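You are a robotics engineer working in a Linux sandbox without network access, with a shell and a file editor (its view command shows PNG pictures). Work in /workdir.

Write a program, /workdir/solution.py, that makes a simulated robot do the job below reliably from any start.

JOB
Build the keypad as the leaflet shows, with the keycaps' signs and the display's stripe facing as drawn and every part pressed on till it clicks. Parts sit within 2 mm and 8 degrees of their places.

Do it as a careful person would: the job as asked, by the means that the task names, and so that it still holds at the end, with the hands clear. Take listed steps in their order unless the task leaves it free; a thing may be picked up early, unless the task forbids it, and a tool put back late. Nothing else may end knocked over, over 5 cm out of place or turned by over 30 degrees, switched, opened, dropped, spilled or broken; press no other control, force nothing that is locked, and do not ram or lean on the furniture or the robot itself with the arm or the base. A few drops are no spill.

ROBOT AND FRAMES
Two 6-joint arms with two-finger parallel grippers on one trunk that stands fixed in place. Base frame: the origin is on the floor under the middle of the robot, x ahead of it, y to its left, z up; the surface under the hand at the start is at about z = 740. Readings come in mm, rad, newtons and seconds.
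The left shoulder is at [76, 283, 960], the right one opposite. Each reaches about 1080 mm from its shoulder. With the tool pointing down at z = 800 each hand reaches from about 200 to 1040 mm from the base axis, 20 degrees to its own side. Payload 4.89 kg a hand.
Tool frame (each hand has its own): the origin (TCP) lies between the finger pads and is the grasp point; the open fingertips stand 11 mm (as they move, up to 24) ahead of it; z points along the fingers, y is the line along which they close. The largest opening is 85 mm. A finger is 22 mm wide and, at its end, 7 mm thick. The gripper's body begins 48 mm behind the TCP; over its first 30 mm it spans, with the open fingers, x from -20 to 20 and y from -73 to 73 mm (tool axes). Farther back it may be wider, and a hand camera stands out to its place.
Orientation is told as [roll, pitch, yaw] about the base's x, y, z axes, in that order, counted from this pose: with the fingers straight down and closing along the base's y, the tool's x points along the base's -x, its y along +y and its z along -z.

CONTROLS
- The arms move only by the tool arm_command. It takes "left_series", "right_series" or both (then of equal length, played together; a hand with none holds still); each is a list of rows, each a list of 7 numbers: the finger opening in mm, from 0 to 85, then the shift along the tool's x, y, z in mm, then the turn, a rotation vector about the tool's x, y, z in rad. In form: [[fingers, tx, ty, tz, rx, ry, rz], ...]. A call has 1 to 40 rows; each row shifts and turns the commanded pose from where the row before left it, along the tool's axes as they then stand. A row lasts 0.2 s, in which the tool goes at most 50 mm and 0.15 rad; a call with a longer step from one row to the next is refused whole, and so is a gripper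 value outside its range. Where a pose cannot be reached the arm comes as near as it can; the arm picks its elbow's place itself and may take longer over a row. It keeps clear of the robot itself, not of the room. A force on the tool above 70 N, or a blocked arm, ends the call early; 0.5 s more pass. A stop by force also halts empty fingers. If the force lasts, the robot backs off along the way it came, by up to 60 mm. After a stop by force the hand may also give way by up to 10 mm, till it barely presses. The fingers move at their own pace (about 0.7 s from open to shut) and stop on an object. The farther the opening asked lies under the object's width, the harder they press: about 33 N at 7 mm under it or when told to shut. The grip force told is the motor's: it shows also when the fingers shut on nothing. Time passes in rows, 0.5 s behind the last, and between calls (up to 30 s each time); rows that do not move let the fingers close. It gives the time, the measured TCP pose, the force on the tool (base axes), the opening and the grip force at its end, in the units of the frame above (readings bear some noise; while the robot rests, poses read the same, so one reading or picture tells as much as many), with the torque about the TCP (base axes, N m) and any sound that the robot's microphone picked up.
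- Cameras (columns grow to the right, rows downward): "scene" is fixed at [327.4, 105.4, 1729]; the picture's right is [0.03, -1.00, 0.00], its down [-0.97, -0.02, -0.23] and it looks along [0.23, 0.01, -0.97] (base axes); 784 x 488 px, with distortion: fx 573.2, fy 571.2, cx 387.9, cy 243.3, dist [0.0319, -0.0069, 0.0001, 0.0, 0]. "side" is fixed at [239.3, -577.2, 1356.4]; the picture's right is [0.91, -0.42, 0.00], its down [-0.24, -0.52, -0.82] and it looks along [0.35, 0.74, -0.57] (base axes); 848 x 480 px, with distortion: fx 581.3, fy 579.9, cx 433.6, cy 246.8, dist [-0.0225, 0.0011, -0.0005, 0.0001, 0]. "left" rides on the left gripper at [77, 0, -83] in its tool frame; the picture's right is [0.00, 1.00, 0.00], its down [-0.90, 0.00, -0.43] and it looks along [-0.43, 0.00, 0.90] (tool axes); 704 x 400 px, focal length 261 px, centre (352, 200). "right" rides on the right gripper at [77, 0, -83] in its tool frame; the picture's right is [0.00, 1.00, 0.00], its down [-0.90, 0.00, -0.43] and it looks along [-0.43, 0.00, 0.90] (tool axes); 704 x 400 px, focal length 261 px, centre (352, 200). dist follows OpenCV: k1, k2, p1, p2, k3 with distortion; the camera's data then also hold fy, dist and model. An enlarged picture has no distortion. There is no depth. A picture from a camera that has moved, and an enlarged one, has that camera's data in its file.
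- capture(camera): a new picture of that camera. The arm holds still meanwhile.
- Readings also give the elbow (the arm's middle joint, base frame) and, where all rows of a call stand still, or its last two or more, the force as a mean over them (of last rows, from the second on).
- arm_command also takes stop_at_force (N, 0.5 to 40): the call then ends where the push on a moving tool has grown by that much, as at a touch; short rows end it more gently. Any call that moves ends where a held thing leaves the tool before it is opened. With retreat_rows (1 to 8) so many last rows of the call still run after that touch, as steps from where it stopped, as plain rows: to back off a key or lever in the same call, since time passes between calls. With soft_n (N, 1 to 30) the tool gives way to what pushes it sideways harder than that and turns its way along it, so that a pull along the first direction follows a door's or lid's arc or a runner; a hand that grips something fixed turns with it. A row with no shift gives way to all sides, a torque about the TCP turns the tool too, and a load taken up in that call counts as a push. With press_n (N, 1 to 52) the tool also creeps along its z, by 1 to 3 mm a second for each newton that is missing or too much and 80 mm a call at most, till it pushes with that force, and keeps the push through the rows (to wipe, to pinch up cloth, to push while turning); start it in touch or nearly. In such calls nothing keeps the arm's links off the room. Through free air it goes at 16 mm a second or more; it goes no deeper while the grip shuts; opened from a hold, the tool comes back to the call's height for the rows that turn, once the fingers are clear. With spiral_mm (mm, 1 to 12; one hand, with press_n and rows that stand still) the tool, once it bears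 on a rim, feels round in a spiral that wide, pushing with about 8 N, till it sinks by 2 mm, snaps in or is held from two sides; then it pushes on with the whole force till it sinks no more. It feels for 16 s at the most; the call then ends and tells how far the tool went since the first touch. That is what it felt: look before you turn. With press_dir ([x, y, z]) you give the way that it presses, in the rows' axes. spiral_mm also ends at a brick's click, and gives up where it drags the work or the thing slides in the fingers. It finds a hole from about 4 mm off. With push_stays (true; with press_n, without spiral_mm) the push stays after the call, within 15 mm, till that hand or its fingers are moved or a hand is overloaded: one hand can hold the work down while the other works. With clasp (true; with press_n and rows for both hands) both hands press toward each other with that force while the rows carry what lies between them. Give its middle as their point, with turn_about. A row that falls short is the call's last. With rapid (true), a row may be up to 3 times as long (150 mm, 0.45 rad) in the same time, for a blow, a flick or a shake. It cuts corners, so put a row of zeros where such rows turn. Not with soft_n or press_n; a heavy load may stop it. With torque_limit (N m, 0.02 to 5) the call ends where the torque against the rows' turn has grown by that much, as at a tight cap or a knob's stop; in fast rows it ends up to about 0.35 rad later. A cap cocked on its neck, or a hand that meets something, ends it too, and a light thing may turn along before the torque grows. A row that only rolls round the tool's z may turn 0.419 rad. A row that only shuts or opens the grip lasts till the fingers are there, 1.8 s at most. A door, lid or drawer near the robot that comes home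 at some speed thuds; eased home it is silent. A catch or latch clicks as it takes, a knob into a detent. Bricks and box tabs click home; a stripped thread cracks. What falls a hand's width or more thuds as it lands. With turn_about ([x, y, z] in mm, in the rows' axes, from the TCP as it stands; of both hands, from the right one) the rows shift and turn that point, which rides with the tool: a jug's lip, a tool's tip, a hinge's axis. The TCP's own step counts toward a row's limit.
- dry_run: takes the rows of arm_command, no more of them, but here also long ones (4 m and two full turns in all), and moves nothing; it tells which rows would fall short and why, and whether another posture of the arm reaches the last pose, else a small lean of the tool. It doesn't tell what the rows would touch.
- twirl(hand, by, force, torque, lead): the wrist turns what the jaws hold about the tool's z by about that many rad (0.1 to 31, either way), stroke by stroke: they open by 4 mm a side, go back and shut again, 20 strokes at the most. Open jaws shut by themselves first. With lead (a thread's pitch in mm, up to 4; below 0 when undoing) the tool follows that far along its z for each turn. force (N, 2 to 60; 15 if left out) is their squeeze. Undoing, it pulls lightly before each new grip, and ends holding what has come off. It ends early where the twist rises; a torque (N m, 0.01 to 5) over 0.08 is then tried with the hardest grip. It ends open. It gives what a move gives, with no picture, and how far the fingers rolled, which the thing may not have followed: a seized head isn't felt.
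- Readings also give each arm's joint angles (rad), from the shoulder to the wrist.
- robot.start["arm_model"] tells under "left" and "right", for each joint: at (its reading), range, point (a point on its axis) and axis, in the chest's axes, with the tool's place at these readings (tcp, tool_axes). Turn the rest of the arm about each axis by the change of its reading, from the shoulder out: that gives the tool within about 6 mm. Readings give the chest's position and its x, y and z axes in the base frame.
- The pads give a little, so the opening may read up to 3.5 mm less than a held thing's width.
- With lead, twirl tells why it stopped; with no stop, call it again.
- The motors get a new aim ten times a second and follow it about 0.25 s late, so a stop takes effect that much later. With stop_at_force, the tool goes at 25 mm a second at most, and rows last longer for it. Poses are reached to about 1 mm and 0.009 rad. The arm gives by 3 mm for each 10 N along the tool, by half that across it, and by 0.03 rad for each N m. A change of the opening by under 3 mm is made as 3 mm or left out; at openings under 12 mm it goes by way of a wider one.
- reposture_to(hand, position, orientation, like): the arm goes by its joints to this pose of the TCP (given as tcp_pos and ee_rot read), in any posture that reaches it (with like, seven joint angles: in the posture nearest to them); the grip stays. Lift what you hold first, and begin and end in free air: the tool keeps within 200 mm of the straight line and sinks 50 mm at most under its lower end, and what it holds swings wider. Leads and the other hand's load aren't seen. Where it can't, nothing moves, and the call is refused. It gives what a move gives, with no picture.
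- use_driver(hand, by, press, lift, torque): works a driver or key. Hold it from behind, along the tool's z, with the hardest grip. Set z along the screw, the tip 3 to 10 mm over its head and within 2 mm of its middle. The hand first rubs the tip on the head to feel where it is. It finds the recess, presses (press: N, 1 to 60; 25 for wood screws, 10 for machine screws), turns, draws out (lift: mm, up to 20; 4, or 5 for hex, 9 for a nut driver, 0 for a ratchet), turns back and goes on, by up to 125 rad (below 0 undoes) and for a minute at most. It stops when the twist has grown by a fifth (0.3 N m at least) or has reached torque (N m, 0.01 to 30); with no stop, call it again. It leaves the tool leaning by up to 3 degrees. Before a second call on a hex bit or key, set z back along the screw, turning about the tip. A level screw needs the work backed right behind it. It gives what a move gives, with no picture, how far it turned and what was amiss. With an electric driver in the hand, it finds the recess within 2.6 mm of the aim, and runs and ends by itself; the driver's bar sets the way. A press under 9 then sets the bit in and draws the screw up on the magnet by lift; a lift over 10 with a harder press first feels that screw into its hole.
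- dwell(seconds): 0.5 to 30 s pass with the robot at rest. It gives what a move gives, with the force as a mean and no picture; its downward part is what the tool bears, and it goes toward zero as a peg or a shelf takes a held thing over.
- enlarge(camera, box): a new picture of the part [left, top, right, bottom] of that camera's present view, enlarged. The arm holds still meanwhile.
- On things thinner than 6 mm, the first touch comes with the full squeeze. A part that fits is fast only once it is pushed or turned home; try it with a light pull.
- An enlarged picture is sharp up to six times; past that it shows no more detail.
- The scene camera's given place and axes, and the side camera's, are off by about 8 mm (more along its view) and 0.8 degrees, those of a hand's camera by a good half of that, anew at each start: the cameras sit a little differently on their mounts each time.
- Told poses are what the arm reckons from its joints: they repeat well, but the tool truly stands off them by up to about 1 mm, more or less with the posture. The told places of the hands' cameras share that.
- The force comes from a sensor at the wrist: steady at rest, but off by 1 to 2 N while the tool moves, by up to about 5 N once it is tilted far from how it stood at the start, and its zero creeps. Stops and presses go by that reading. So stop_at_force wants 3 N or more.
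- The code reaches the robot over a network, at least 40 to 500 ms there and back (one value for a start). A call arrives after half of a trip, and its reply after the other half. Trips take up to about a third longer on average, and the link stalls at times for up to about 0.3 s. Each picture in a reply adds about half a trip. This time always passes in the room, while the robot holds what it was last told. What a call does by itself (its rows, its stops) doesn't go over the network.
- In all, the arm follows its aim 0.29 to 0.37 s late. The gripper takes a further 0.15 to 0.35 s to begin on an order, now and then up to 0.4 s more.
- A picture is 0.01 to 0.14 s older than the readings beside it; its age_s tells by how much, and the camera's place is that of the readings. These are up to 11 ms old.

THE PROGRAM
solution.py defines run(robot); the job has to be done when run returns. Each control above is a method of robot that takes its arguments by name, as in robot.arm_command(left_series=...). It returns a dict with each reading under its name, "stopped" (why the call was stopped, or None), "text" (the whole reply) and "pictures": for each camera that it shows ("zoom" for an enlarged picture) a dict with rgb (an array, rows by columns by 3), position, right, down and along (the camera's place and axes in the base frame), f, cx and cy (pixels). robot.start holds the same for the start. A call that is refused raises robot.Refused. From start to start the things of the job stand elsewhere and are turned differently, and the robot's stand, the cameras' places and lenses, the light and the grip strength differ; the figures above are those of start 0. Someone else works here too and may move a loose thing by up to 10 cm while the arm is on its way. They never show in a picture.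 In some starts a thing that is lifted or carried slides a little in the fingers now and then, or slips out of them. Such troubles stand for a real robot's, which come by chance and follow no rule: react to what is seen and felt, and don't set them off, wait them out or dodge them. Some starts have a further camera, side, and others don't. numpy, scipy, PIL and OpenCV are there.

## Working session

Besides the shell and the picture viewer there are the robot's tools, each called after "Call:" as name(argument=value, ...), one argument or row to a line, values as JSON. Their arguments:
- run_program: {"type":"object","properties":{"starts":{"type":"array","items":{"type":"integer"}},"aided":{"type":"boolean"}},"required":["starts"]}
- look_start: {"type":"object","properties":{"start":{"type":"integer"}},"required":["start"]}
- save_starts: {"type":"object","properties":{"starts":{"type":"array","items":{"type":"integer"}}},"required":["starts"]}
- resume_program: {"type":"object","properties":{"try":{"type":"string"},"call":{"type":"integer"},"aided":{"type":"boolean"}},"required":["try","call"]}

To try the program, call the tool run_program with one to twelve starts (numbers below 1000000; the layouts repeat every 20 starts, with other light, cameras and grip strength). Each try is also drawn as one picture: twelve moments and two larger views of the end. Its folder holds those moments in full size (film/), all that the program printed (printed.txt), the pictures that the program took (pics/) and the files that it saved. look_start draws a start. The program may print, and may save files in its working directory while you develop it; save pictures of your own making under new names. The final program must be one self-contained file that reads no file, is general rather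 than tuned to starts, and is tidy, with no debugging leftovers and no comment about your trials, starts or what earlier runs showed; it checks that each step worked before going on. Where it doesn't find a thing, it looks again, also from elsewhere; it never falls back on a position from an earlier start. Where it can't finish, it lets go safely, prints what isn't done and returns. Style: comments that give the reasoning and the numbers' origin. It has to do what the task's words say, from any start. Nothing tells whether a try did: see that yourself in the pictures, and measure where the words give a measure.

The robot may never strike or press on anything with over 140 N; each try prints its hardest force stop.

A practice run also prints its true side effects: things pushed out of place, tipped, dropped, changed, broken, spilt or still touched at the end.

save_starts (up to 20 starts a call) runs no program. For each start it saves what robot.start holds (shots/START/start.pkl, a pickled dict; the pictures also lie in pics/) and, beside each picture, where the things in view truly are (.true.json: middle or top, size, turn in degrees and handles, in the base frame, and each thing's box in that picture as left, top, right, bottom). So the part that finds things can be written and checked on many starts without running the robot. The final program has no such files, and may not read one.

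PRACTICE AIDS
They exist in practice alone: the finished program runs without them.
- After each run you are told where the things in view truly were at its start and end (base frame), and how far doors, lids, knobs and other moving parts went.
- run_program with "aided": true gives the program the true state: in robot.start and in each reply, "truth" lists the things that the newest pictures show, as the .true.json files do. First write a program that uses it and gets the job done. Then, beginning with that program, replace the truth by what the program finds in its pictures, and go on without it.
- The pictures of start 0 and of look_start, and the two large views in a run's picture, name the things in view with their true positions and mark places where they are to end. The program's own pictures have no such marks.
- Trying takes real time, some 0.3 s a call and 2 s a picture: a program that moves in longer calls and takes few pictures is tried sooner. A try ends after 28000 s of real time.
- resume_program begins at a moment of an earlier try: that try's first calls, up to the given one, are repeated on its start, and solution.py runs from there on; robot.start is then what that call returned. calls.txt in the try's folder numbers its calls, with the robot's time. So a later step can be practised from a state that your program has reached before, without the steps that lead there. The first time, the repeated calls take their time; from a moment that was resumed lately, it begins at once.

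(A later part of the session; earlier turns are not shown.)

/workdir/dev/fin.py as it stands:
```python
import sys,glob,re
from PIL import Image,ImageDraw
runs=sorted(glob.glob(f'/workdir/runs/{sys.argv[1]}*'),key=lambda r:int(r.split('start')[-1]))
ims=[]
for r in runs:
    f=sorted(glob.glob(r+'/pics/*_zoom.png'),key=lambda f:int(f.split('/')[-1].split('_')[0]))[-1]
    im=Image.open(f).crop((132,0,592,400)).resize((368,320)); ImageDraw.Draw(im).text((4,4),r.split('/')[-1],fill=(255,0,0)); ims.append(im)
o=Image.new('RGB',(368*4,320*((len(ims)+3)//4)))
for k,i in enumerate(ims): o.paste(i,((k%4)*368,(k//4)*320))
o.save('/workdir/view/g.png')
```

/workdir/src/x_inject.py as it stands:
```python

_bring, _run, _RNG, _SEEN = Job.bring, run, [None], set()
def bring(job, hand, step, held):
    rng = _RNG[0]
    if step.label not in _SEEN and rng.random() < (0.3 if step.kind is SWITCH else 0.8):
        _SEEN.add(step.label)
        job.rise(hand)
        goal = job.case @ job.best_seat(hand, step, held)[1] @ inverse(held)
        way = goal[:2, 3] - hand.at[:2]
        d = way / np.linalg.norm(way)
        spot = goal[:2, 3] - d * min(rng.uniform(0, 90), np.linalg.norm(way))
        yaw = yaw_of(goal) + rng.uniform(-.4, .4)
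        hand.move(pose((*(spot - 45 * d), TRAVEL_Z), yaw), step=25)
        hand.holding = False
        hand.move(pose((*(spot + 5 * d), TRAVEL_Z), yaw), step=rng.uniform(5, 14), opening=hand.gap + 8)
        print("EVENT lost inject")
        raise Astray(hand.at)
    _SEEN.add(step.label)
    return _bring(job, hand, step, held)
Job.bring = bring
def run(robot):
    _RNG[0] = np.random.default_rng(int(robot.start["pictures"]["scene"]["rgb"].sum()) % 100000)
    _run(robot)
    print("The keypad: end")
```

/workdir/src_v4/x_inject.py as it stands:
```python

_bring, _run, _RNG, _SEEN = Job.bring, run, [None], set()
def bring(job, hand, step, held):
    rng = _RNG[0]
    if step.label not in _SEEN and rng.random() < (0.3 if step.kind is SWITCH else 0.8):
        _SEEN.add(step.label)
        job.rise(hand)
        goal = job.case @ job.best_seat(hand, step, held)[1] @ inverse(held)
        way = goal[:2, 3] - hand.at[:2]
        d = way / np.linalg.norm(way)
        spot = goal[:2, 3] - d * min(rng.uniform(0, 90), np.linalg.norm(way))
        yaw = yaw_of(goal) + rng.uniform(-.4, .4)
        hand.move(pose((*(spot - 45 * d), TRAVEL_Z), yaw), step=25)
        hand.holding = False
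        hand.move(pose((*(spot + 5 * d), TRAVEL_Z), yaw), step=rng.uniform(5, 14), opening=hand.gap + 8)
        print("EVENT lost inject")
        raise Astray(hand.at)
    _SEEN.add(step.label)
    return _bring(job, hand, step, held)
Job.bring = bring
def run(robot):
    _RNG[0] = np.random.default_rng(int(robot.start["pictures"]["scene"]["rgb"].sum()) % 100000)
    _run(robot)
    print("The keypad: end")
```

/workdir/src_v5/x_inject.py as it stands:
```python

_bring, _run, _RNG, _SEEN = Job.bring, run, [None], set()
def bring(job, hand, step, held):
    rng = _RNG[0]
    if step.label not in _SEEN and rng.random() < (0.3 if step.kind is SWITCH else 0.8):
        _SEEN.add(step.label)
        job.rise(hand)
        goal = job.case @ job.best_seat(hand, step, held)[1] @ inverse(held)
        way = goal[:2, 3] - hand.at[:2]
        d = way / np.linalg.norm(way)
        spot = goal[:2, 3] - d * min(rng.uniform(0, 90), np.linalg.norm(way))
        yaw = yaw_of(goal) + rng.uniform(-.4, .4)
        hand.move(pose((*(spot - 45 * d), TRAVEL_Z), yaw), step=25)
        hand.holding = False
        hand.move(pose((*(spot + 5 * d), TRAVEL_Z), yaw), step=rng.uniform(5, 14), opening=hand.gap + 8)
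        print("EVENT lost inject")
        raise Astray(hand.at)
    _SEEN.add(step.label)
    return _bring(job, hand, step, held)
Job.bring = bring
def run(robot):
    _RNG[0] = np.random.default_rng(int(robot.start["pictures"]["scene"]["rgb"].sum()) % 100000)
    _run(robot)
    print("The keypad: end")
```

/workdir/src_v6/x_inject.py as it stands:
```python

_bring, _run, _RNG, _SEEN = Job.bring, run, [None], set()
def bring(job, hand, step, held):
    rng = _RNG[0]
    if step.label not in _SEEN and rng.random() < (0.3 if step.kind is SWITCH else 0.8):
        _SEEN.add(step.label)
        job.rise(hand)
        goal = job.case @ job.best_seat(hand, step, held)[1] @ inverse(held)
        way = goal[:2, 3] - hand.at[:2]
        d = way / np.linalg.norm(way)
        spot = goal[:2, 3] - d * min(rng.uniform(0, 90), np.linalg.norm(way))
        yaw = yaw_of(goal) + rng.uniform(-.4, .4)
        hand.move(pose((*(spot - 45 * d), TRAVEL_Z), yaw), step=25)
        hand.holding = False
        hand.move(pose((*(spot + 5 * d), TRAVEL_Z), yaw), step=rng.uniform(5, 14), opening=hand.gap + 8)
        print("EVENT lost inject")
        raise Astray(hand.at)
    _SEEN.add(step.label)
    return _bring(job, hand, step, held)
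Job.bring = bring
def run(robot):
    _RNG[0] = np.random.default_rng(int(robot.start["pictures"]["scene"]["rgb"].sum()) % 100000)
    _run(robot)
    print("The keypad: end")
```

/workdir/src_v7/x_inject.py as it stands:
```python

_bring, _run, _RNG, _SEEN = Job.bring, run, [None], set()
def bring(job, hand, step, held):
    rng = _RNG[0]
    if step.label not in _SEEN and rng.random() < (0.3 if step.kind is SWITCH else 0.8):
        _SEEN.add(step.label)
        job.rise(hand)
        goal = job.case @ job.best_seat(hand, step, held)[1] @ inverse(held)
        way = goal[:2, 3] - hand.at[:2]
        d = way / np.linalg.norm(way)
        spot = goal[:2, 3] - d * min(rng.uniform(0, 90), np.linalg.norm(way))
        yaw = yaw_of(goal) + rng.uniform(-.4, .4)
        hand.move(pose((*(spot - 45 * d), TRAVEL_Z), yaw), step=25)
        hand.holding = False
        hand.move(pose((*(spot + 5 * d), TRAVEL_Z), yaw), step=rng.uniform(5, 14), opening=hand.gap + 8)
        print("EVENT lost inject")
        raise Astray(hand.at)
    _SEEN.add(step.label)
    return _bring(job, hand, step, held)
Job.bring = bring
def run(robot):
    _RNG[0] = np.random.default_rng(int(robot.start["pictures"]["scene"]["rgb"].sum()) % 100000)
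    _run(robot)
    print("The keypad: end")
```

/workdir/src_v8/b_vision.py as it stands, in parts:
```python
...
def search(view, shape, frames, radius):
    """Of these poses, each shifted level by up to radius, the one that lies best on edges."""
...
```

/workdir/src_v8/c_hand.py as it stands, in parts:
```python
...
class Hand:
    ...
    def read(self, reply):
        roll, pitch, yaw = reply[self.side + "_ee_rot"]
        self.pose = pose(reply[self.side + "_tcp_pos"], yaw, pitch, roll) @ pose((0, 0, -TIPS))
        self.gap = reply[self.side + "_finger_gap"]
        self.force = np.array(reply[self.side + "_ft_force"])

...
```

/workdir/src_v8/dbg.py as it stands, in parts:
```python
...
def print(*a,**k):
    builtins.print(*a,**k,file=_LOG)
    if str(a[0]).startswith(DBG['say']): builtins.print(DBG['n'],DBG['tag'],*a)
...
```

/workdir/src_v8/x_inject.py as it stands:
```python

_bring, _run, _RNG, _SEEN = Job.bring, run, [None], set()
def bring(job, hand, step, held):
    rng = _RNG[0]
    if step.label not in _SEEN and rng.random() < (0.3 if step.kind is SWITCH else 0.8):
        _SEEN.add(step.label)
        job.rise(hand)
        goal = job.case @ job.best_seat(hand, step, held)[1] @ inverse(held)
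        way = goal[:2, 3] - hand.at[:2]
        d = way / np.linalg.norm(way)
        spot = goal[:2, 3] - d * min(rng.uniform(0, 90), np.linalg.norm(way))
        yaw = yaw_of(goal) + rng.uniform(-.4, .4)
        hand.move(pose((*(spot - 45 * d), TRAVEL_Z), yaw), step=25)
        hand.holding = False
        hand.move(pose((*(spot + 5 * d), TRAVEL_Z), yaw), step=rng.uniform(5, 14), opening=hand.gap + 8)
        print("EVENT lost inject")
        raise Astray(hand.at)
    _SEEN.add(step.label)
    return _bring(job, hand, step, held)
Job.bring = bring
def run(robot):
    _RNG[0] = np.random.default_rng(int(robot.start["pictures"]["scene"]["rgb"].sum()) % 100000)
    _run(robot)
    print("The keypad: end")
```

```bash
cd /workdir; for r in runs/044_*; do echo "== $r"; grep "EVENT" $r/log.txt | grep -v "rival\|top press " | sed 's/EVENT //' | cut -c1-130 | head -75; done
```

```text
== runs/044_start300
lost inject switch 1
examined [556.   -4.  770.1] (556.5 -5.3 763.7 | -0.1 -0.2 -90.2) 0.85 0.69
top pressed 0.3 0
lost inject switch 3
examined [500.   -4.  770.4] (502.3 -4.4 763.4 | -0.1 -0.1 88.5) 0.87 0.72
top pressed 0.3 0
lost inject switch 6
examined [528.   24.  770.4] (529.5 23.1 763.8 | 0.5 0.1 89.0) 0.84 0.72
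top pressed 0.4 0
lost [504.74 119.74 789.4 ]
examined [508.  168.  747.8] (507.2 169.8 747.6 | -0.9 0.1 -72.4) 0.93 0.61
lost inject switch 7
examined [500.   24.  770.4] (502.2 23.8 763.8 | 0.4 0.5 -91.5) 0.84 0.72
top pressed 0.5 0
peck missed (0.5 -0.2 4.2 | 0.2 -0.1 -0.1)
peck missed (-0.1 -0.6 4.7 | 0.0 -0.4 -0.1)
lost inject display
examined [524.  -48.  770.4] (514.6 -43.4 763.4 | 0.9 -0.2 179.2) 0.85 0.7
top pressed 0.4 0
lost [ 722.09 -108.15  789.8 ]
examined [ 722.09 -108.15  747.5 ] (713.9 -89.4 750.4 | 29.9 74.9 100.4) 0.0 -0.73
examined [ 240.  -144.   747.5] (229.0 -153.0 754.1 | 54.4 -64.0 49.0) 0.2 -0.42
examined [240.  144.  747.5] (213.8 156.7 755.2 | 82.8 -11.8 40.1) 0.18 -0.26
examined [240.  400.  747.5] (216.0 395.7 749.9 | 16.0 25.8 -25.7) 0.0 0.05
examined [ 722.09 -108.15  747.8 ] (731.1 -99.0 750.0 | 78.0 0.5 159.5) 0.0 -0.73
examined [636.    8.  747.5] (638.2 7.0 745.3 | -0.5 -0.5 -13.3) 0.93 -0.19
examined [716.  200.  747.5] (717.4 196.6 748.8 | 4.8 69.8 -115.4) 0.37 -0.19
examined [ 672.  -112.   747.5] (671.4 -116.5 745.2 | 2.7 1.2 -4.6) 0.75 0.08
examined [ 240.  -240.   747.5] (231.8 -231.3 753.7 | -77.5 16.8 -127.5) 0.23 -0.49
examined [240.  128.  747.5] (210.4 150.4 747.9 | -106.2 -76.3 -143.7) 0.13 -0.27
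examined [240.  240.  747.5] (218.9 240.3 762.9 | -45.8 67.4 6.2) 0.19 -0.23
examined [ 240.  -128.   747.5] (232.7 -129.3 750.4 | -79.1 23.2 -131.3) 0.17 -0.48
examined [240.  172.  747.5] (214.5 184.1 756.6 | -86.2 18.4 -143.6) 0.14 -0.25
examined [ 722.09 -108.15  747.8 ] (695.4 -125.6 758.3 | -94.9 9.3 -30.0) 0.05 -0.77
== runs/044_start305
lost inject switch 2
examined [564.   16.  770.7] (563.8 14.5 764.0 | 0.1 -0.0 -83.2) 0.94 0.72
top pressed 0.1 0
lost inject switch 3
examined [548.   12.  770.7] (549.4 12.3 767.3 | -177.7 63.9 -172.0) 0.65 0.66
snatch (552.0 12.5 766.9 | 1.1 14.3 -173.8) 4.3 [14.32 38.39  4.   -2.5  -1.    0.59  2.76 -0.63 10.  ] 15.5 2.8
put down (560.0 -120.0 740.1 | 0.0 38.4 -90.0) 7.2 8.9
examined [ 560.  -120.   748.1] (560.4 -121.6 747.3 | -99.0 -0.2 2.3) 0.81 0.46
snatch (560.3 -117.6 743.3 | 0.2 0.0 -87.7) 1.9 [ 0.   65.    1.78 -4.   -4.    0.72  3.08 -0.38 10.  ] 15.5 3.1
put down (420.0 -180.0 740.1 | 0.0 65.0 90.0) 2.8 11.9
examined [ 420.  -168.   748.1] (420.2 -166.5 747.7 | 0.0 1.0 -1.2) 0.86 0.58
lost inject switch 4
examined [508.    8.  770.7] (510.2 8.4 764.2 | 0.3 -0.0 -83.3) 1.0 0.75
top pressed 0.2 0
lost inject switch 5
examined [588.   44.  770.7] (587.2 45.3 764.1 | 0.1 -0.1 -84.0) 0.97 0.73
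top pressed 0.2 0
lost inject switch 7
examined [532.   40.  770.7] (533.4 39.4 764.2 | 0.1 -0.2 -83.1) 0.98 0.72
top pressed 0.2 0
lost inject display
examined [564.  -28.  770.7] (554.7 -25.5 763.7 | -0.1 -0.1 -173.0) 0.87 0.73
top pressed 0.3 0
lost inject red keycap
examined [596.   16.  770.7] (590.3 17.8 772.7 | -0.1 0.3 -171.4) 0.98 0.78
top pressed -0.4 0
lost inject white keycap
examined [536.   12.  770.7] (536.6 11.3 772.8 | -0.1 0.3 96.4) 0.91 0.46
top pressed -0.4 0
lost inject purple keycap
examined [508.    8.  770.7] (509.8 8.4 772.5 | 0.7 0.5 5.8) 0.89 0.89
top pressed -0.3 0
lost inject blue keycap
examined [584.   44.  770.7] (586.9 45.5 772.9 | 0.7 0.8 6.8) 0.89 0.86
top pressed -0.7 0
lost inject orange keycap
examined [560.   44.  770.7] (559.9 42.5 772.8 | 0.6 0.7 97.4) 0.99 0.91
top pressed -0.5 0
lost inject black keycap
examined [508.   36.  770.7] (506.6 36.2 772.6 | 0.3 0.2 -173.3) 0.75 0.29
top pressed -0.5 0
lost inject right knob
examined [508.  -32.  770.7] (509.0 -31.1 771.5 | 0.3 0.6 -41.9) 0.9 0.77
top pressed 0.5 0
final [0.63 0.9  0.98 0.87 0.75 1.   1.   1.   1.   0.85 0.74]
alarm []
examined [564.  -28.  770.7] (554.6 -25.6 762.5 | 0.5 0.0 -173.2) 0.85 0.66
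top pressed 0.5 -1
examined [536.   12.  770.7] (536.7 11.6 771.5 | 0.2 0.5 96.6) 0.83 0.37
top pressed -0.3 -1
examined [508.   36.  770.7] (506.8 36.4 771.3 | 0.8 0.4 -83.8) 0.8 0.31
top pressed -0.4 -1
== runs/044_start314
take failed
peck missed (0.1 0.3 3.5 | 0.2 -0.0 0.2)
peck missed (-0.1 -1.4 5.5 | 0.2 -0.0 0.2)
lost inject switch 8
examined [596.  112.  770.9] (597.6 110.0 763.7 | 0.0 -0.4 -64.7) 0.85 0.77
top pressed 0.1 0
lost inject display
examined [552.   36.  770.9] (553.7 45.3 763.4 | -0.8 0.1 114.7) 0.94 0.72
top pressed -0.0 0
lost inject yellow keycap
examined [596.   48.  770.4] (595.2 49.1 772.3 | -0.0 1.1 -154.9) 0.85 0.92
top pressed -0.4 0
lost inject white keycap
examined [552.   56.  770.9] (583.2 73.9 772.5 | 0.0 -0.0 114.6) 0.94 0.4
top pressed -0.6 0
lost inject green keycap
examined [608.   88.  770.9] (608.6 85.4 772.2 | -0.4 -0.3 114.6) 0.91 0.89
top pressed -0.6 0
lost inject black keycap
examined [560.   36.  770.9] (556.1 47.3 775.3 | -177.8 65.3 -153.0) 0.31 -0.02
examined [596.  112.  770.9] (597.5 110.0 772.5 | 0.2 0.1 24.8) 0.88 0.52
top pressed -0.6 0
final [0.83 1.   0.94 0.81 0.94 0.93 0.98 0.81 0.81 0.79 0.44]
final [0.76]
alarm []
examined [552.   36.  770.4] (553.7 45.0 761.9 | 0.5 0.2 114.6) 0.73 0.64
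top pressed 0.7 -1
examined [552.   56.  770.9] (583.2 73.7 771.1 | -0.2 0.5 114.2) 0.82 0.31
top pressed -0.7 -1
examined [560.   36.  770.9] (557.5 42.9 776.2 | 110.1 -0.8 114.8) 0.33 -0.08
examined [596.  112.  770.9] (597.4 110.0 771.0 | 0.3 -0.0 24.6) 0.86 0.49
top pressed -0.8 -1
== runs/044_start316
lost inject display
examined [404.   96.  770.6] (410.8 91.5 763.4 | -0.9 0.0 105.0) 0.66 0.53
top pressed 0.5 0
lost inject red keycap
examined [416.   80.  770.6] (458.9 62.3 772.0 | -0.3 0.5 13.6) 0.91 0.77
top pressed -0.4 0
lost inject yellow keycap
examined [452.   88.  770.6] (451.9 88.7 772.1 | -0.1 0.5 -165.6) 0.81 0.9
top pressed -0.5 0
lost inject white keycap
examined [412.  100.  770.6] (445.2 114.7 772.1 | 0.1 -0.3 105.4) 0.77 0.32
top pressed -0.6 0
lost inject purple keycap
examined [412.   96.  770.6] (438.1 141.0 772.4 | -0.3 -0.4 -74.1) 0.83 0.87
top pressed -0.5 0
lost inject blue keycap
examined [484.   68.  770.6] (485.9 70.2 772.0 | -0.3 -0.0 -74.0) 0.68 0.82
top pressed -0.7 0
lost inject orange keycap
examined [480.   96.  770.6] (478.8 95.9 772.1 | 0.2 0.8 16.3) 0.78 0.89
top pressed -0.5 0
lost inject green keycap
examined [472.  124.  770.6] (471.8 121.9 772.2 | -0.0 -0.5 104.5) 0.84 0.85
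top pressed -0.5 0
lost inject black keycap
examined [464.  148.  770.6] (464.7 148.2 772.1 | -0.8 -0.2 15.4) 0.77 0.65
top pressed -0.5 0
lost inject left knob
examined [424.   44.  770.6] (422.6 47.3 771.1 | 0.1 0.1 57.5) 0.89 0.75
top pressed 0.3 0
final [1.   1.   1.   0.76 1.   0.98 0.98 0.96 0.77 0.76 0.74]
alarm []
examined [404.   96.  770.6] (410.8 91.6 762.1 | -0.2 0.0 105.0) 0.67 0.51
top pressed 0.4 -1
examined [412.  100.  770.6] (445.1 114.6 770.8 | -1.8 -1.2 107.2) 0.62 0.23
top pressed -0.4 -1
examined [464.  148.  770.6] (464.6 147.9 771.1 | 0.1 -0.5 105.8) 0.68 0.59
top pressed -0.5 -1
```

```bash
cd /workdir; ls runs/044_start300/film; grep "^leaflet" runs/044_start300/log.txt; n=$(grep -n "===== red" runs/044_start300/log.txt | cut -d: -f1); sed -n "$n,$((n+24))p" runs/044_start300/log.txt | cut -c1-260; grep suspects runs/044_start300/log.txt | tail -3 | cut -c1-400
```

```text
00_0s.png
01_38s.png
02_71s.png
03_112s.png
04_158s.png
05_228s.png
06_283s.png
07_393s.png
08_547s.png
09_686s.png
10_804s.png
11_921s.png
leaflet [[757.25 -39.55 740.  ]
===== red keycap
   #376 l 12 (432.5 400.9 999.0 | -0.1 0.0 -0.3) gap 0.0 F [ 0.2 -0.8 -0.1]   
   #377 r 11 (720.3 -107.3 808.8 | 0.1 0.1 0.3) gap 28.4 F [-1.4  0.  -0.3]   
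   #378 view 98
wide [('red keycap', array([ 720.32, -108.51])), ('blue keycap', array([ 670.74, -116.44]))]
first (721.8 -108.5 739.5 | 0.0 0.0 42.3) 1.0 clear 19.4
   #379 r 6 (720.8 -108.5 790.5 | 0.2 -0.3 42.5) gap 28.4 F [-0.7 -0.2 -0.2]   
   #380 r 1 (721.9 -108.2 772.5 | 0.2 -0.3 42.3) gap 28.4 F [-0.5 -0.1 -0.4]   
   #381 view 99
second (722.3 -108.3 739.5 | 0.0 0.0 42.2) 1.0
   #382 r 6 (721.8 -108.4 745.4 | 0.2 -0.3 42.3) gap 28.4 F [-0.6  0.1 -0.6] {'stop_at_force': 8}  
   #383 r 1 (721.8 -108.4 745.6 | 0.2 -0.3 42.3) gap 17.2 F [-0.9  0.1 -0.5]   
   #384 r 1 (722.1 -108.2 789.8 | 0.1 -0.4 42.3) gap 0.0 F [-0.9  0.  -0.6]  stopped in row 1 (right hand): the held thing left the tool; the commanded pose is now the meas 
EVENT lost [ 722.09 -108.15  789.8 ]
A part has slipped out of the right hand; it will be looked for.
   #385 r 4 (722.0 -108.3 949.0 | 0.2 -0.1 68.9) gap 85.2 F [-0.7 -0.6 -1.2]   
   #386 view 100
   #387 r 18 (722.0 -108.3 949.0 | 0.0 -0.2 -68.8) gap 85.2 F [-0.6 -0.1 -0.9]   
   #388 view 101
suspects []
   #389 r 5 (722.3 -107.9 802.2 | 0.0 -0.1 -103.5) gap 85.2 F [-0.7  0.  -0.7]   
   #390 view 102
   #391 r 15 (722.0 -108.2 802.6 | 0.3 -0.0 11.1) gap 85.2 F [-0.5 -0.5 -0.2]   
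   #392 view 103
   #393 r 15 (722.1 -107.9 802.6 | -0.2 0.0 125.8) gap 85.2 F [-0.8  0.  -0.8]   
suspects []
suspects [(-1.01, array([ 240. , -144. ,  747.5])), (-1.18, array([240. , 144. , 747.5])), (-1.43, array([240. , 400. , 747.5]))]
suspects [(0.4, array([636. ,   8. , 747.5])), (0.2, array([716. , 200. , 747.5])), (0.07, array([ 672. , -112. ,  747.5])), (-1.03, array([ 240. , -240. ,  747.5])), (-1.1, array([240. , 128. , 747.5])), (-1.27, array([240. , 240. , 747.5]))]
```

View /workdir/runs/044_start300/film.png

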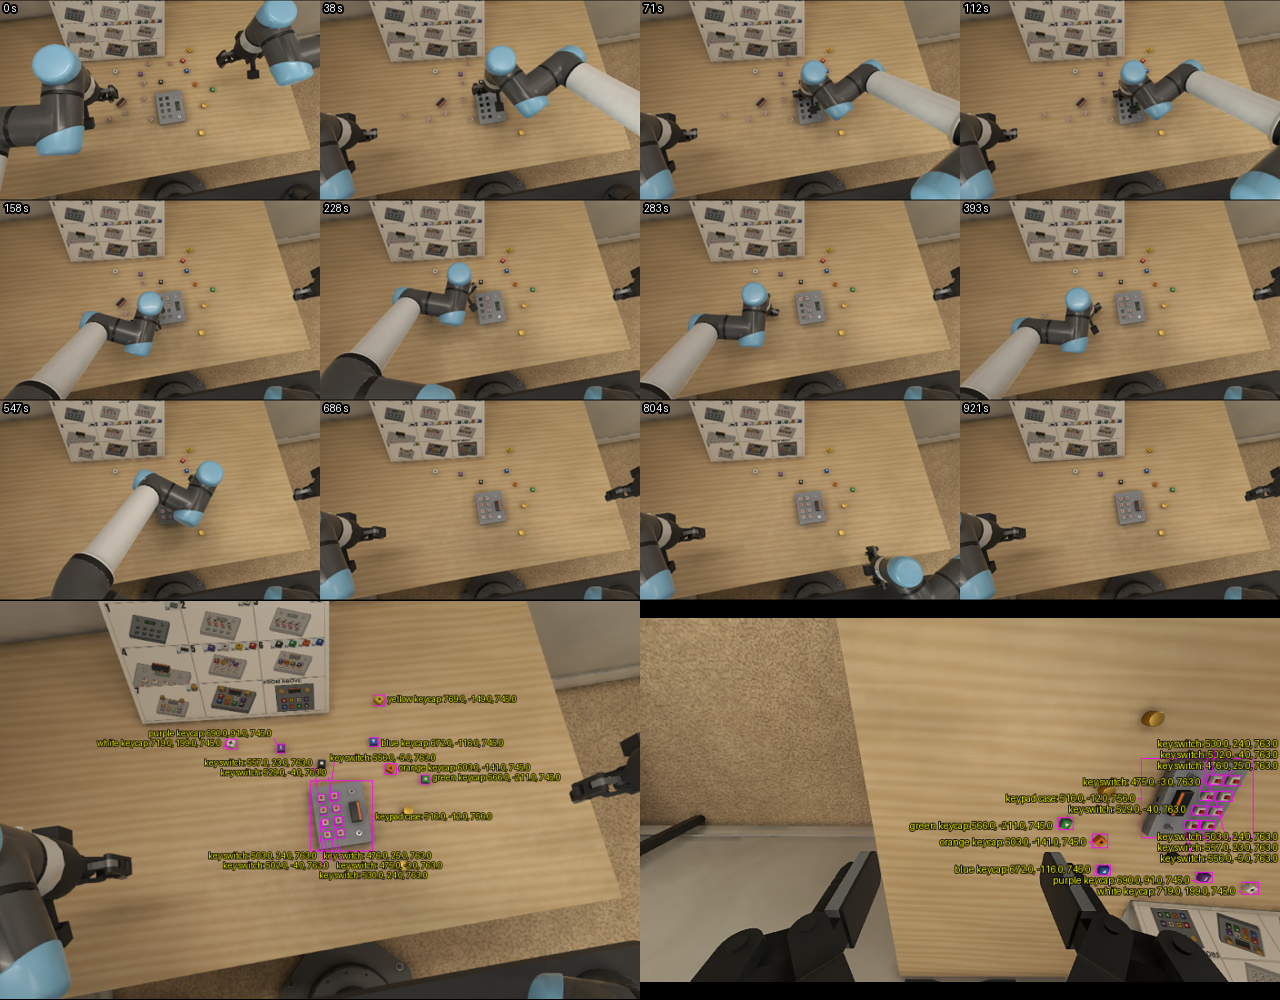

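```bash
cd /workdir; cat > dev/t36.py <<'E'
import glob,re,math,numpy as np
rows=[];nruns=0;nreal=0
for f in sorted(glob.glob('runs/*/log.txt')):
    L=open(f).read().split('\n'); tag=''; nruns+=1
    for i,l in enumerate(L):
        if l.startswith('====='): tag=l[6:]
        m=re.match(r'EVENT lost \[\s*(\S+)\s+(\S+)\s+(\S+?)\s*\]',l)
        if not m: continue
        nreal+=1
        at=np.array([float(x) for x in m.groups()])
        c=re.search(r'#\d+ . (\d+) \(\S+ \S+ \S+ \| \S+ \S+ (\S+)\)',L[i-1]); 
        if not c: continue
        yaw=float(c.group(2)); row=re.search(r'stopped in row (\d+)',L[i-1])
        found=None
        for k in L[i+1:]:
            if k.startswith('=====') or k.startswith('EVENT lost'): break
            e=re.match(r'EVENT examined \[.*?\] \((\S+) (\S+) (\S+) \| (\S+) (\S+) \S+\) (\S+) (\S+)',k)
            if e and float(e.group(6))>0.4 and float(e.group(7))>0.15: found=np.array([float(x) for x in e.groups()[:5]]); break
        if found is None: rows.append((f.split('/')[1],tag,int(c.group(1)),None,None,None)); continue
        d=found[:2]-at[:2]; a=math.radians(yaw)
        rows.append((f.split('/')[1],tag,int(c.group(1)),round(np.hypot(*d)),round(d@(math.cos(a),math.sin(a))),round(d@(-math.sin(a),math.cos(a)))))
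print(nruns,'logs',nreal,'slips')
d=np.array([r[3] for r in rows if r[3] is not None]); print(len(d),np.percentile(d,[10,25,50,75,90,97,100]))
for r in rows: 
    if r[3] is not None or r[0]>'030': print(r)
E
python3 dev/t36.py | head -120
```

```text
108 logs 123 slips
42 [  8.3   21.    45.    61.   101.7  177.88 254.  ]
('024_start27', 'switch 8', 32, 20, 17, 11)
('024_start27', 'purple keycap', 13, 38, 35, -16)
('024_start27', 'purple keycap', 9, 23, -22, 4)
('024_start27', 'right knob', 7, 54, -49, -23)
('024_start8', 'switch 2', 23, 17, 4, -17)
('024_start8', 'orange keycap', 32, 37, -34, -16)
('024_start8', 'green keycap', 17, 53, -25, 46)
('025_start12', 'yellow keycap', 21, 8, -3, 7)
('025_start12', 'blue keycap', 1, 54, -14, -52)
('025_start12', 'left knob', 35, 63, 57, 26)
('032_start117', 'switch 2', 11, 144, 49, -136)
('032_start117', 'white keycap', 15, 52, -17, -49)
('032_start117', 'blue keycap', 15, 112, -92, -64)
('032_start118', 'switch 3', 4, 1, -1, 1)
('032_start118', 'switch 6', 14, 33, -8, 32)
('032_start119', 'orange keycap', 11, 99, 68, -72)
('032_start127', 'switch 7', 1, 62, -1, -62)
('032_start127', 'blue keycap', 17, 46, -40, -23)
('032_start127', 'green keycap', 1, 15, 1, -15)
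('032_start127', 'green keycap', 26, 58, 56, -15)
('032_start128', 'switch 4', 7, 254, -110, 229)
('032_start128', 'blue keycap', 18, 44, -30, 33)
('033_start141', 'switch 1', 13, 61, 52, 30)
('033_start141', 'switch 8', 9, 32, 2, -32)
('038_start17', 'switch 4', 15, 20, 19, 8)
('038_start4', 'switch 6', 10, 52, -49, 15)
('038_start4', 'switch 7', 12, 59, -22, 55)
('038_start4', 'switch 8', 1, 37, 0, 37)
('038_start4', 'display', 19, 25, -8, 24)
('038_start4', 'blue keycap', 2, 11, 10, -3)
('039_start17', 'switch 6', 5, 21, 21, 1)
('039_start17', 'yellow keycap', 22, 1, -1, -1)
('039_start17', 'blue keycap', 15, 102, -53, -87)
('039_start17', 'black keycap', 13, 2, -1, 1)
('039_start17', 'right knob', 15, 73, 36, -63)
('042_start311', 'left knob', 13, 68, -36, -57)
('042_start316', 'switch 5', 12, 34, -21, 27)
('042_start318', 'red keycap', 1, 21, 0, -21)
('042_start318', 'white keycap', 10, 2, 0, -2)
('042_start319', 'switch 7', 13, 188, -76, 172)
('043_start316', 'green keycap', 20, 61, -50, -35)
('044_start300', 'switch 7', 10, 50, 13, 49)
('044_start300', 'red keycap', 1, None, None, None)
```

```bash
cd /workdir; cp -r src src_v9; ./mk.sh src/x_inject.py
```

```text
(no output)
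```

Call:
run_program(
  starts=[301,306,309,312,317],
)

```text
start 301: the program ran to its end; ended at 1623 s after 951 calls; force stops 0; side effects: none; picture: runs/045_start301/film.png
truly, at the start (base frame, mm): keypad case middle [543.0, 113.0, 756.0], turned -88.0 degrees; key switch middle [596.0, 391.0, 748.0], turned -116.0 degrees; key switch middle [436.0, 10.0, 748.0], turned -151.0 degrees; key switch middle [451.0, 248.0, 748.0], turned 124.0 degrees; key switch middle [634.0, 5.0, 748.0], turned 78.0 degrees; key switch middle [393.0, 185.0, 748.0], turned -141.0 degrees; key switch middle [594.0, 219.0, 748.0], turned 56.0 degrees; key switch middle [544.0, -60.0, 748.0], turned 162.0 degrees; key switch middle [649.0, -77.0, 748.0], turned 20.0 degrees; red keycap middle [661.0, -129.0, 745.0], turned -121.0 degrees; yellow keycap middle [740.0, -116.0, 745.0], turned -31.0 degrees; white keycap middle [676.0, 282.0, 745.0], turned -15.0 degrees; purple keycap middle [687.0, 98.0, 745.0], turned 126.0 degrees; blue keycap middle [375.0, -65.0, 745.0], turned 125.0 degrees; orange keycap middle [336.0, 56.0, 745.0], turned 133.0 degrees; green keycap middle [569.0, 2.0, 745.0], turned 176.0 degrees
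truly, at the end (base frame, mm): keypad case middle [542.0, 113.0, 756.0], turned -88.0 degrees; key switch middle [507.0, 98.0, 763.0], turned -178.0 degrees; key switch middle [534.0, 126.0, 763.0], turned -178.0 degrees; key switch middle [536.0, 72.0, 763.0], turned 2.0 degrees; key switch middle [535.0, 99.0, 763.0], turned 2.0 degrees; key switch middle [505.0, 152.0, 763.0], turned -178.0 degrees; key switch middle [533.0, 153.0, 763.0], turned 2.0 degrees; key switch middle [506.0, 125.0, 763.0], turned 92.0 degrees; key switch middle [508.0, 71.0, 763.0], turned 92.0 degrees; red keycap middle [533.0, 153.0, 771.0], turned 92.0 degrees; yellow keycap middle [534.0, 126.0, 771.0], turned -88.0 degrees; white keycap middle [535.0, 99.0, 771.0], turned 92.0 degrees; purple keycap middle [536.0, 72.0, 771.0], turned -88.0 degrees; blue keycap middle [505.0, 152.0, 771.0], turned -88.0 degrees; orange keycap middle [506.0, 125.0, 771.0], turned -88.0 degrees; green keycap middle [507.0, 98.0, 771.0], turned -88.0 degrees
949 right knob The keypad is built.
951 right knob The keypad: end

start 306: the program ran to its end; ended at 2267 s after 1208 calls; force stops 0; side effects: none; picture: runs/045_start306/film.png
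truly, at the start (base frame, mm): keypad case middle [531.0, -76.0, 756.0], turned -64.0 degrees; key switch middle [728.0, -246.0, 748.0], turned -175.0 degrees; key switch middle [633.0, 218.0, 748.0], turned -76.0 degrees; key switch middle [698.0, 7.0, 748.0], turned 127.0 degrees; key switch middle [527.0, 247.0, 748.0], turned -153.0 degrees; key switch middle [799.0, 51.0, 748.0], turned -94.0 degrees; key switch middle [522.0, 73.0, 748.0], turned 97.0 degrees; key switch middle [780.0, 91.0, 748.0], turned -180.0 degrees; key switch middle [642.0, 45.0, 748.0], turned 154.0 degrees; red keycap middle [479.0, -187.0, 745.0], turned 94.0 degrees; yellow keycap middle [674.0, -221.0, 745.0], turned 82.0 degrees; white keycap middle [601.0, -268.0, 745.0], turned -138.0 degrees; purple keycap middle [690.0, -44.0, 745.0], turned -91.0 degrees; blue keycap middle [751.0, -204.0, 745.0], turned 29.0 degrees; orange keycap middle [657.0, -10.0, 745.0], turned 87.0 degrees; green keycap middle [768.0, -130.0, 745.0], turned -106.0 degrees
truly, at the end (base frame, mm): keypad case middle [531.0, -76.0, 756.0], turned -64.0 degrees; key switch middle [516.0, -128.0, 763.0], turned 116.0 degrees; key switch middle [493.0, -79.0, 763.0], turned 116.0 degrees; key switch middle [518.0, -67.0, 763.0], turned 116.0 degrees; key switch middle [504.0, -103.0, 763.0], turned 115.0 degrees; key switch middle [541.0, -115.0, 763.0], turned -154.0 degrees; key switch middle [506.0, -43.0, 763.0], turned 26.0 degrees; key switch middle [481.0, -55.0, 763.0], turned 116.0 degrees; key switch middle [529.0, -91.0, 763.0], turned -64.0 degrees; red keycap middle [506.0, -43.0, 771.0], turned -64.0 degrees; yellow keycap middle [518.0, -67.0, 771.0], turned -64.0 degrees; white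 keycap middle [529.0, -91.0, 771.0], turned 25.0 degrees; purple keycap middle [541.0, -115.0, 771.0], turned 116.0 degrees; blue keycap middle [481.0, -55.0, 771.0], turned -64.0 degrees; orange keycap middle [493.0, -79.0, 771.0], turned -64.0 degrees; green keycap middle [504.0, -103.0, 771.0], turned -64.0 degrees
1206 right knob The keypad is built.
1208 right knob The keypad: end

start 309: the program ran to its end; ended at 2669 s after 1315 calls; force stops 0; side effects: none; picture: runs/045_start309/film.png
truly, at the start (base frame, mm): keypad case middle [465.0, 39.0, 756.0], turned -46.0 degrees; key switch middle [437.0, 242.0, 748.0], turned 141.0 degrees; key switch middle [645.0, 160.0, 748.0], turned -53.0 degrees; key switch middle [534.0, 380.0, 748.0], turned 35.0 degrees; key switch middle [657.0, 120.0, 748.0], turned -51.0 degrees; key switch middle [643.0, 3.0, 748.0], turned -88.0 degrees; key switch middle [732.0, 313.0, 748.0], turned 12.0 degrees; key switch middle [490.0, 236.0, 748.0], turned -96.0 degrees; key switch middle [703.0, 108.0, 748.0], turned -136.0 degrees; red keycap middle [647.0, 40.0, 745.0], turned 101.0 degrees; yellow keycap middle [611.0, -112.0, 745.0], turned 168.0 degrees; white keycap middle [581.0, 55.0, 745.0], turned 45.0 degrees; purple keycap middle [563.0, -267.0, 745.0], turned 67.0 degrees; blue keycap middle [667.0, -45.0, 745.0], turned 59.0 degrees; orange keycap middle [691.0, 290.0, 745.0], turned 10.0 degrees; green keycap middle [743.0, -12.0, 745.0], turned 116.0 degrees
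truly, at the end (base frame, mm): keypad case middle [464.0, 39.0, 756.0], turned -46.0 degrees; key switch middle [410.0, 43.0, 763.0], turned 44.0 degrees; key switch middle [487.0, 5.0, 763.0], turned -46.0 degrees; key switch middle [448.0, 4.0, 763.0], turned -135.0 degrees; key switch middle [468.0, 24.0, 763.0], turned -46.0 degrees; key switch middle [430.0, 62.0, 763.0], turned -45.0 degrees; key switch middle [467.0, -15.0, 763.0], turned -46.0 degrees; key switch middle [449.0, 43.0, 763.0], turned -136.0 degrees; key switch middle [429.0, 24.0, 763.0], turned -135.0 degrees; red keycap middle [430.0, 62.0, 771.0], turned -45.0 degrees; yellow keycap middle [449.0, 43.0, 771.0], turned -46.0 degrees; white keycap middle [468.0, 24.0, 771.0], turned 135.0 degrees; purple keycap middle [487.0, 5.0, 771.0], turned -46.0 degrees; blue keycap middle [410.0, 43.0, 771.0], turned -46.0 degrees; orange keycap middle [429.0, 24.0, 771.0], turned -46.0 degrees; green keycap middle [448.0, 4.0, 771.0], turned -45.0 degrees
1313 left knob Not done: left knob, right knob. Stopped at the first of these: test time is up.
1315 left knob The keypad: end

start 312: the program ran to its end; ended at 2134 s after 1180 calls; force stops 0; side effects: none; picture: runs/045_start312/film.png
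truly, at the start (base frame, mm): keypad case middle [656.0, -10.0, 756.0], turned -80.0 degrees; key switch middle [689.0, -128.0, 748.0], turned -42.0 degrees; key switch middle [675.0, 241.0, 748.0], turned 49.0 degrees; key switch middle [487.0, -1.0, 748.0], turned 161.0 degrees; key switch middle [776.0, 302.0, 748.0], turned 18.0 degrees; key switch middle [544.0, -15.0, 748.0], turned 132.0 degrees; key switch middle [630.0, 242.0, 748.0], turned -36.0 degrees; key switch middle [527.0, 262.0, 748.0], turned 159.0 degrees; key switch middle [484.0, 86.0, 748.0], turned -168.0 degrees; red keycap middle [771.0, -128.0, 745.0], turned -176.0 degrees; yellow keycap middle [500.0, -73.0, 745.0], turned 121.0 degrees; white keycap middle [772.0, 135.0, 745.0], turned 158.0 degrees; purple keycap middle [604.0, -151.0, 745.0], turned 99.0 degrees; blue keycap middle [842.0, -284.0, 745.0], turned -10.0 degrees; orange keycap middle [686.0, -402.0, 745.0], turned -151.0 degrees; green keycap middle [703.0, -321.0, 745.0], turned -158.0 degrees
truly, at the end (base frame, mm): keypad case middle [656.0, -10.0, 756.0], turned -80.0 degrees; key switch middle [646.0, 1.0, 763.0], turned 10.0 degrees; key switch middle [613.0, 23.0, 763.0], turned 10.0 degrees; key switch middle [650.0, -25.0, 763.0], turned -171.0 degrees; key switch middle [627.0, -56.0, 763.0], turned -170.0 degrees; key switch middle [641.0, 28.0, 763.0], turned -171.0 degrees; key switch middle [618.0, -3.0, 763.0], turned -170.0 degrees; key switch middle [623.0, -30.0, 763.0], turned 100.0 degrees; key switch middle [655.0, -52.0, 763.0], turned -80.0 degrees; red keycap middle [641.0, 28.0, 771.0], turned -170.0 degrees; yellow keycap middle [646.0, 1.0, 771.0], turned -80.0 degrees; white keycap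 middle [650.0, -25.0, 771.0], turned 9.0 degrees; purple keycap middle [655.0, -52.0, 771.0], turned 100.0 degrees; blue keycap middle [613.0, 23.0, 771.0], turned -80.0 degrees; orange keycap middle [618.0, -3.0, 771.0], turned -80.0 degrees; green keycap middle [623.0, -30.0, 771.0], turned -80.0 degrees
1178 right knob The keypad is built.
1180 right knob The keypad: end

start 317: the program ran to its end; ended at 1723 s after 1025 calls; force stops 0; side effects: none; picture: runs/045_start317/film.png
truly, at the start (base frame, mm): keypad case middle [457.0, 156.0, 756.0], turned 78.0 degrees; key switch middle [573.0, 278.0, 748.0], turned -141.0 degrees; key switch middle [656.0, 194.0, 748.0], turned 133.0 degrees; key switch middle [707.0, 50.0, 748.0], turned -101.0 degrees; key switch middle [353.0, 6.0, 748.0], turned 54.0 degrees; key switch middle [593.0, 209.0, 748.0], turned -36.0 degrees; key switch middle [533.0, 285.0, 748.0], turned -39.0 degrees; key switch middle [613.0, -15.0, 748.0], turned 175.0 degrees; key switch middle [693.0, 121.0, 748.0], turned 155.0 degrees; red keycap middle [411.0, -230.0, 745.0], turned 107.0 degrees; yellow keycap middle [563.0, -390.0, 745.0], turned -97.0 degrees; white keycap middle [617.0, -165.0, 745.0], turned -120.0 degrees; purple keycap middle [408.0, -128.0, 745.0], turned 59.0 degrees; blue keycap middle [604.0, -74.0, 745.0], turned -41.0 degrees; orange keycap middle [556.0, -237.0, 745.0], turned -44.0 degrees; green keycap middle [495.0, -295.0, 745.0], turned 85.0 degrees
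truly, at the end (base frame, mm): keypad case middle [456.0, 156.0, 756.0], turned 78.0 degrees; key switch middle [482.0, 109.0, 763.0], turned 79.0 degrees; key switch middle [499.0, 188.0, 763.0], turned 167.0 degrees; key switch middle [494.0, 162.0, 763.0], turned 168.0 degrees; key switch middle [455.0, 115.0, 763.0], turned 78.0 degrees; key switch middle [461.0, 141.0, 763.0], turned -102.0 degrees; key switch middle [472.0, 194.0, 763.0], turned -101.0 degrees; key switch middle [466.0, 168.0, 763.0], turned 168.0 degrees; key switch middle [488.0, 135.0, 763.0], turned 78.0 degrees; red keycap middle [455.0, 115.0, 771.0], turned 78.0 degrees; yellow keycap middle [461.0, 141.0, 771.0], turned 78.0 degrees; white keycap middle [466.0, 168.0, 771.0], turned -102.0 degrees; purple keycap middle [472.0, 194.0, 771.0], turned -101.0 degrees; blue keycap middle [482.0, 109.0, 771.0], turned 78.0 degrees; orange keycap middle [488.0, 135.0, 771.0], turned 78.0 degrees; green keycap middle [494.0, 162.0, 771.0], turned 78.0 degrees
1023 right knob The keypad is built.
1025 right knob The keypad: end
```

```bash
cd /workdir; for r in runs/045_*; do echo "== $r: injected $(grep -c 'lost inject' $r/log.txt) real $(grep -c 'EVENT lost \[' $r/log.txt) examined $(grep -c 'EVENT examined' $r/log.txt) snatch $(grep -c 'EVENT snatch (' $r/log.txt) failed $(grep -c 'snatch failed' $r/log.txt) push $(grep -c 'EVENT push' $r/log.txt)"; grep "EVENT top pressed\|EVENT final\|not inside" $r/log.txt; done; python3 dev/fin.py 045_
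```

```text
== runs/045_start301: injected 8 real 0 examined 19 snatch 9 failed 0 push 1
EVENT final [0.92 1.   0.93 0.77 0.98 0.85 0.83 0.56 1.   0.85 0.82]
== runs/045_start306: injected 13 real 0 examined 30 snatch 15 failed 0 push 0
EVENT final [0.88 1.   0.87 0.81 1.   1.   1.   1.   0.91 0.71 0.88]
== runs/045_start309: injected 17 real 0 examined 35 snatch 18 failed 0 push 0
== runs/045_start312: injected 10 real 5 examined 28 snatch 13 failed 0 push 0
EVENT final [0.96 1.   0.85 0.97 1.   0.89 0.88 0.85 0.93 0.79 0.82]
== runs/045_start317: injected 12 real 0 examined 22 snatch 8 failed 0 push 0
EVENT final [0.86 1.   0.87 1.   1.   0.88 0.96 1.   0.77 0.65 0.74]
```

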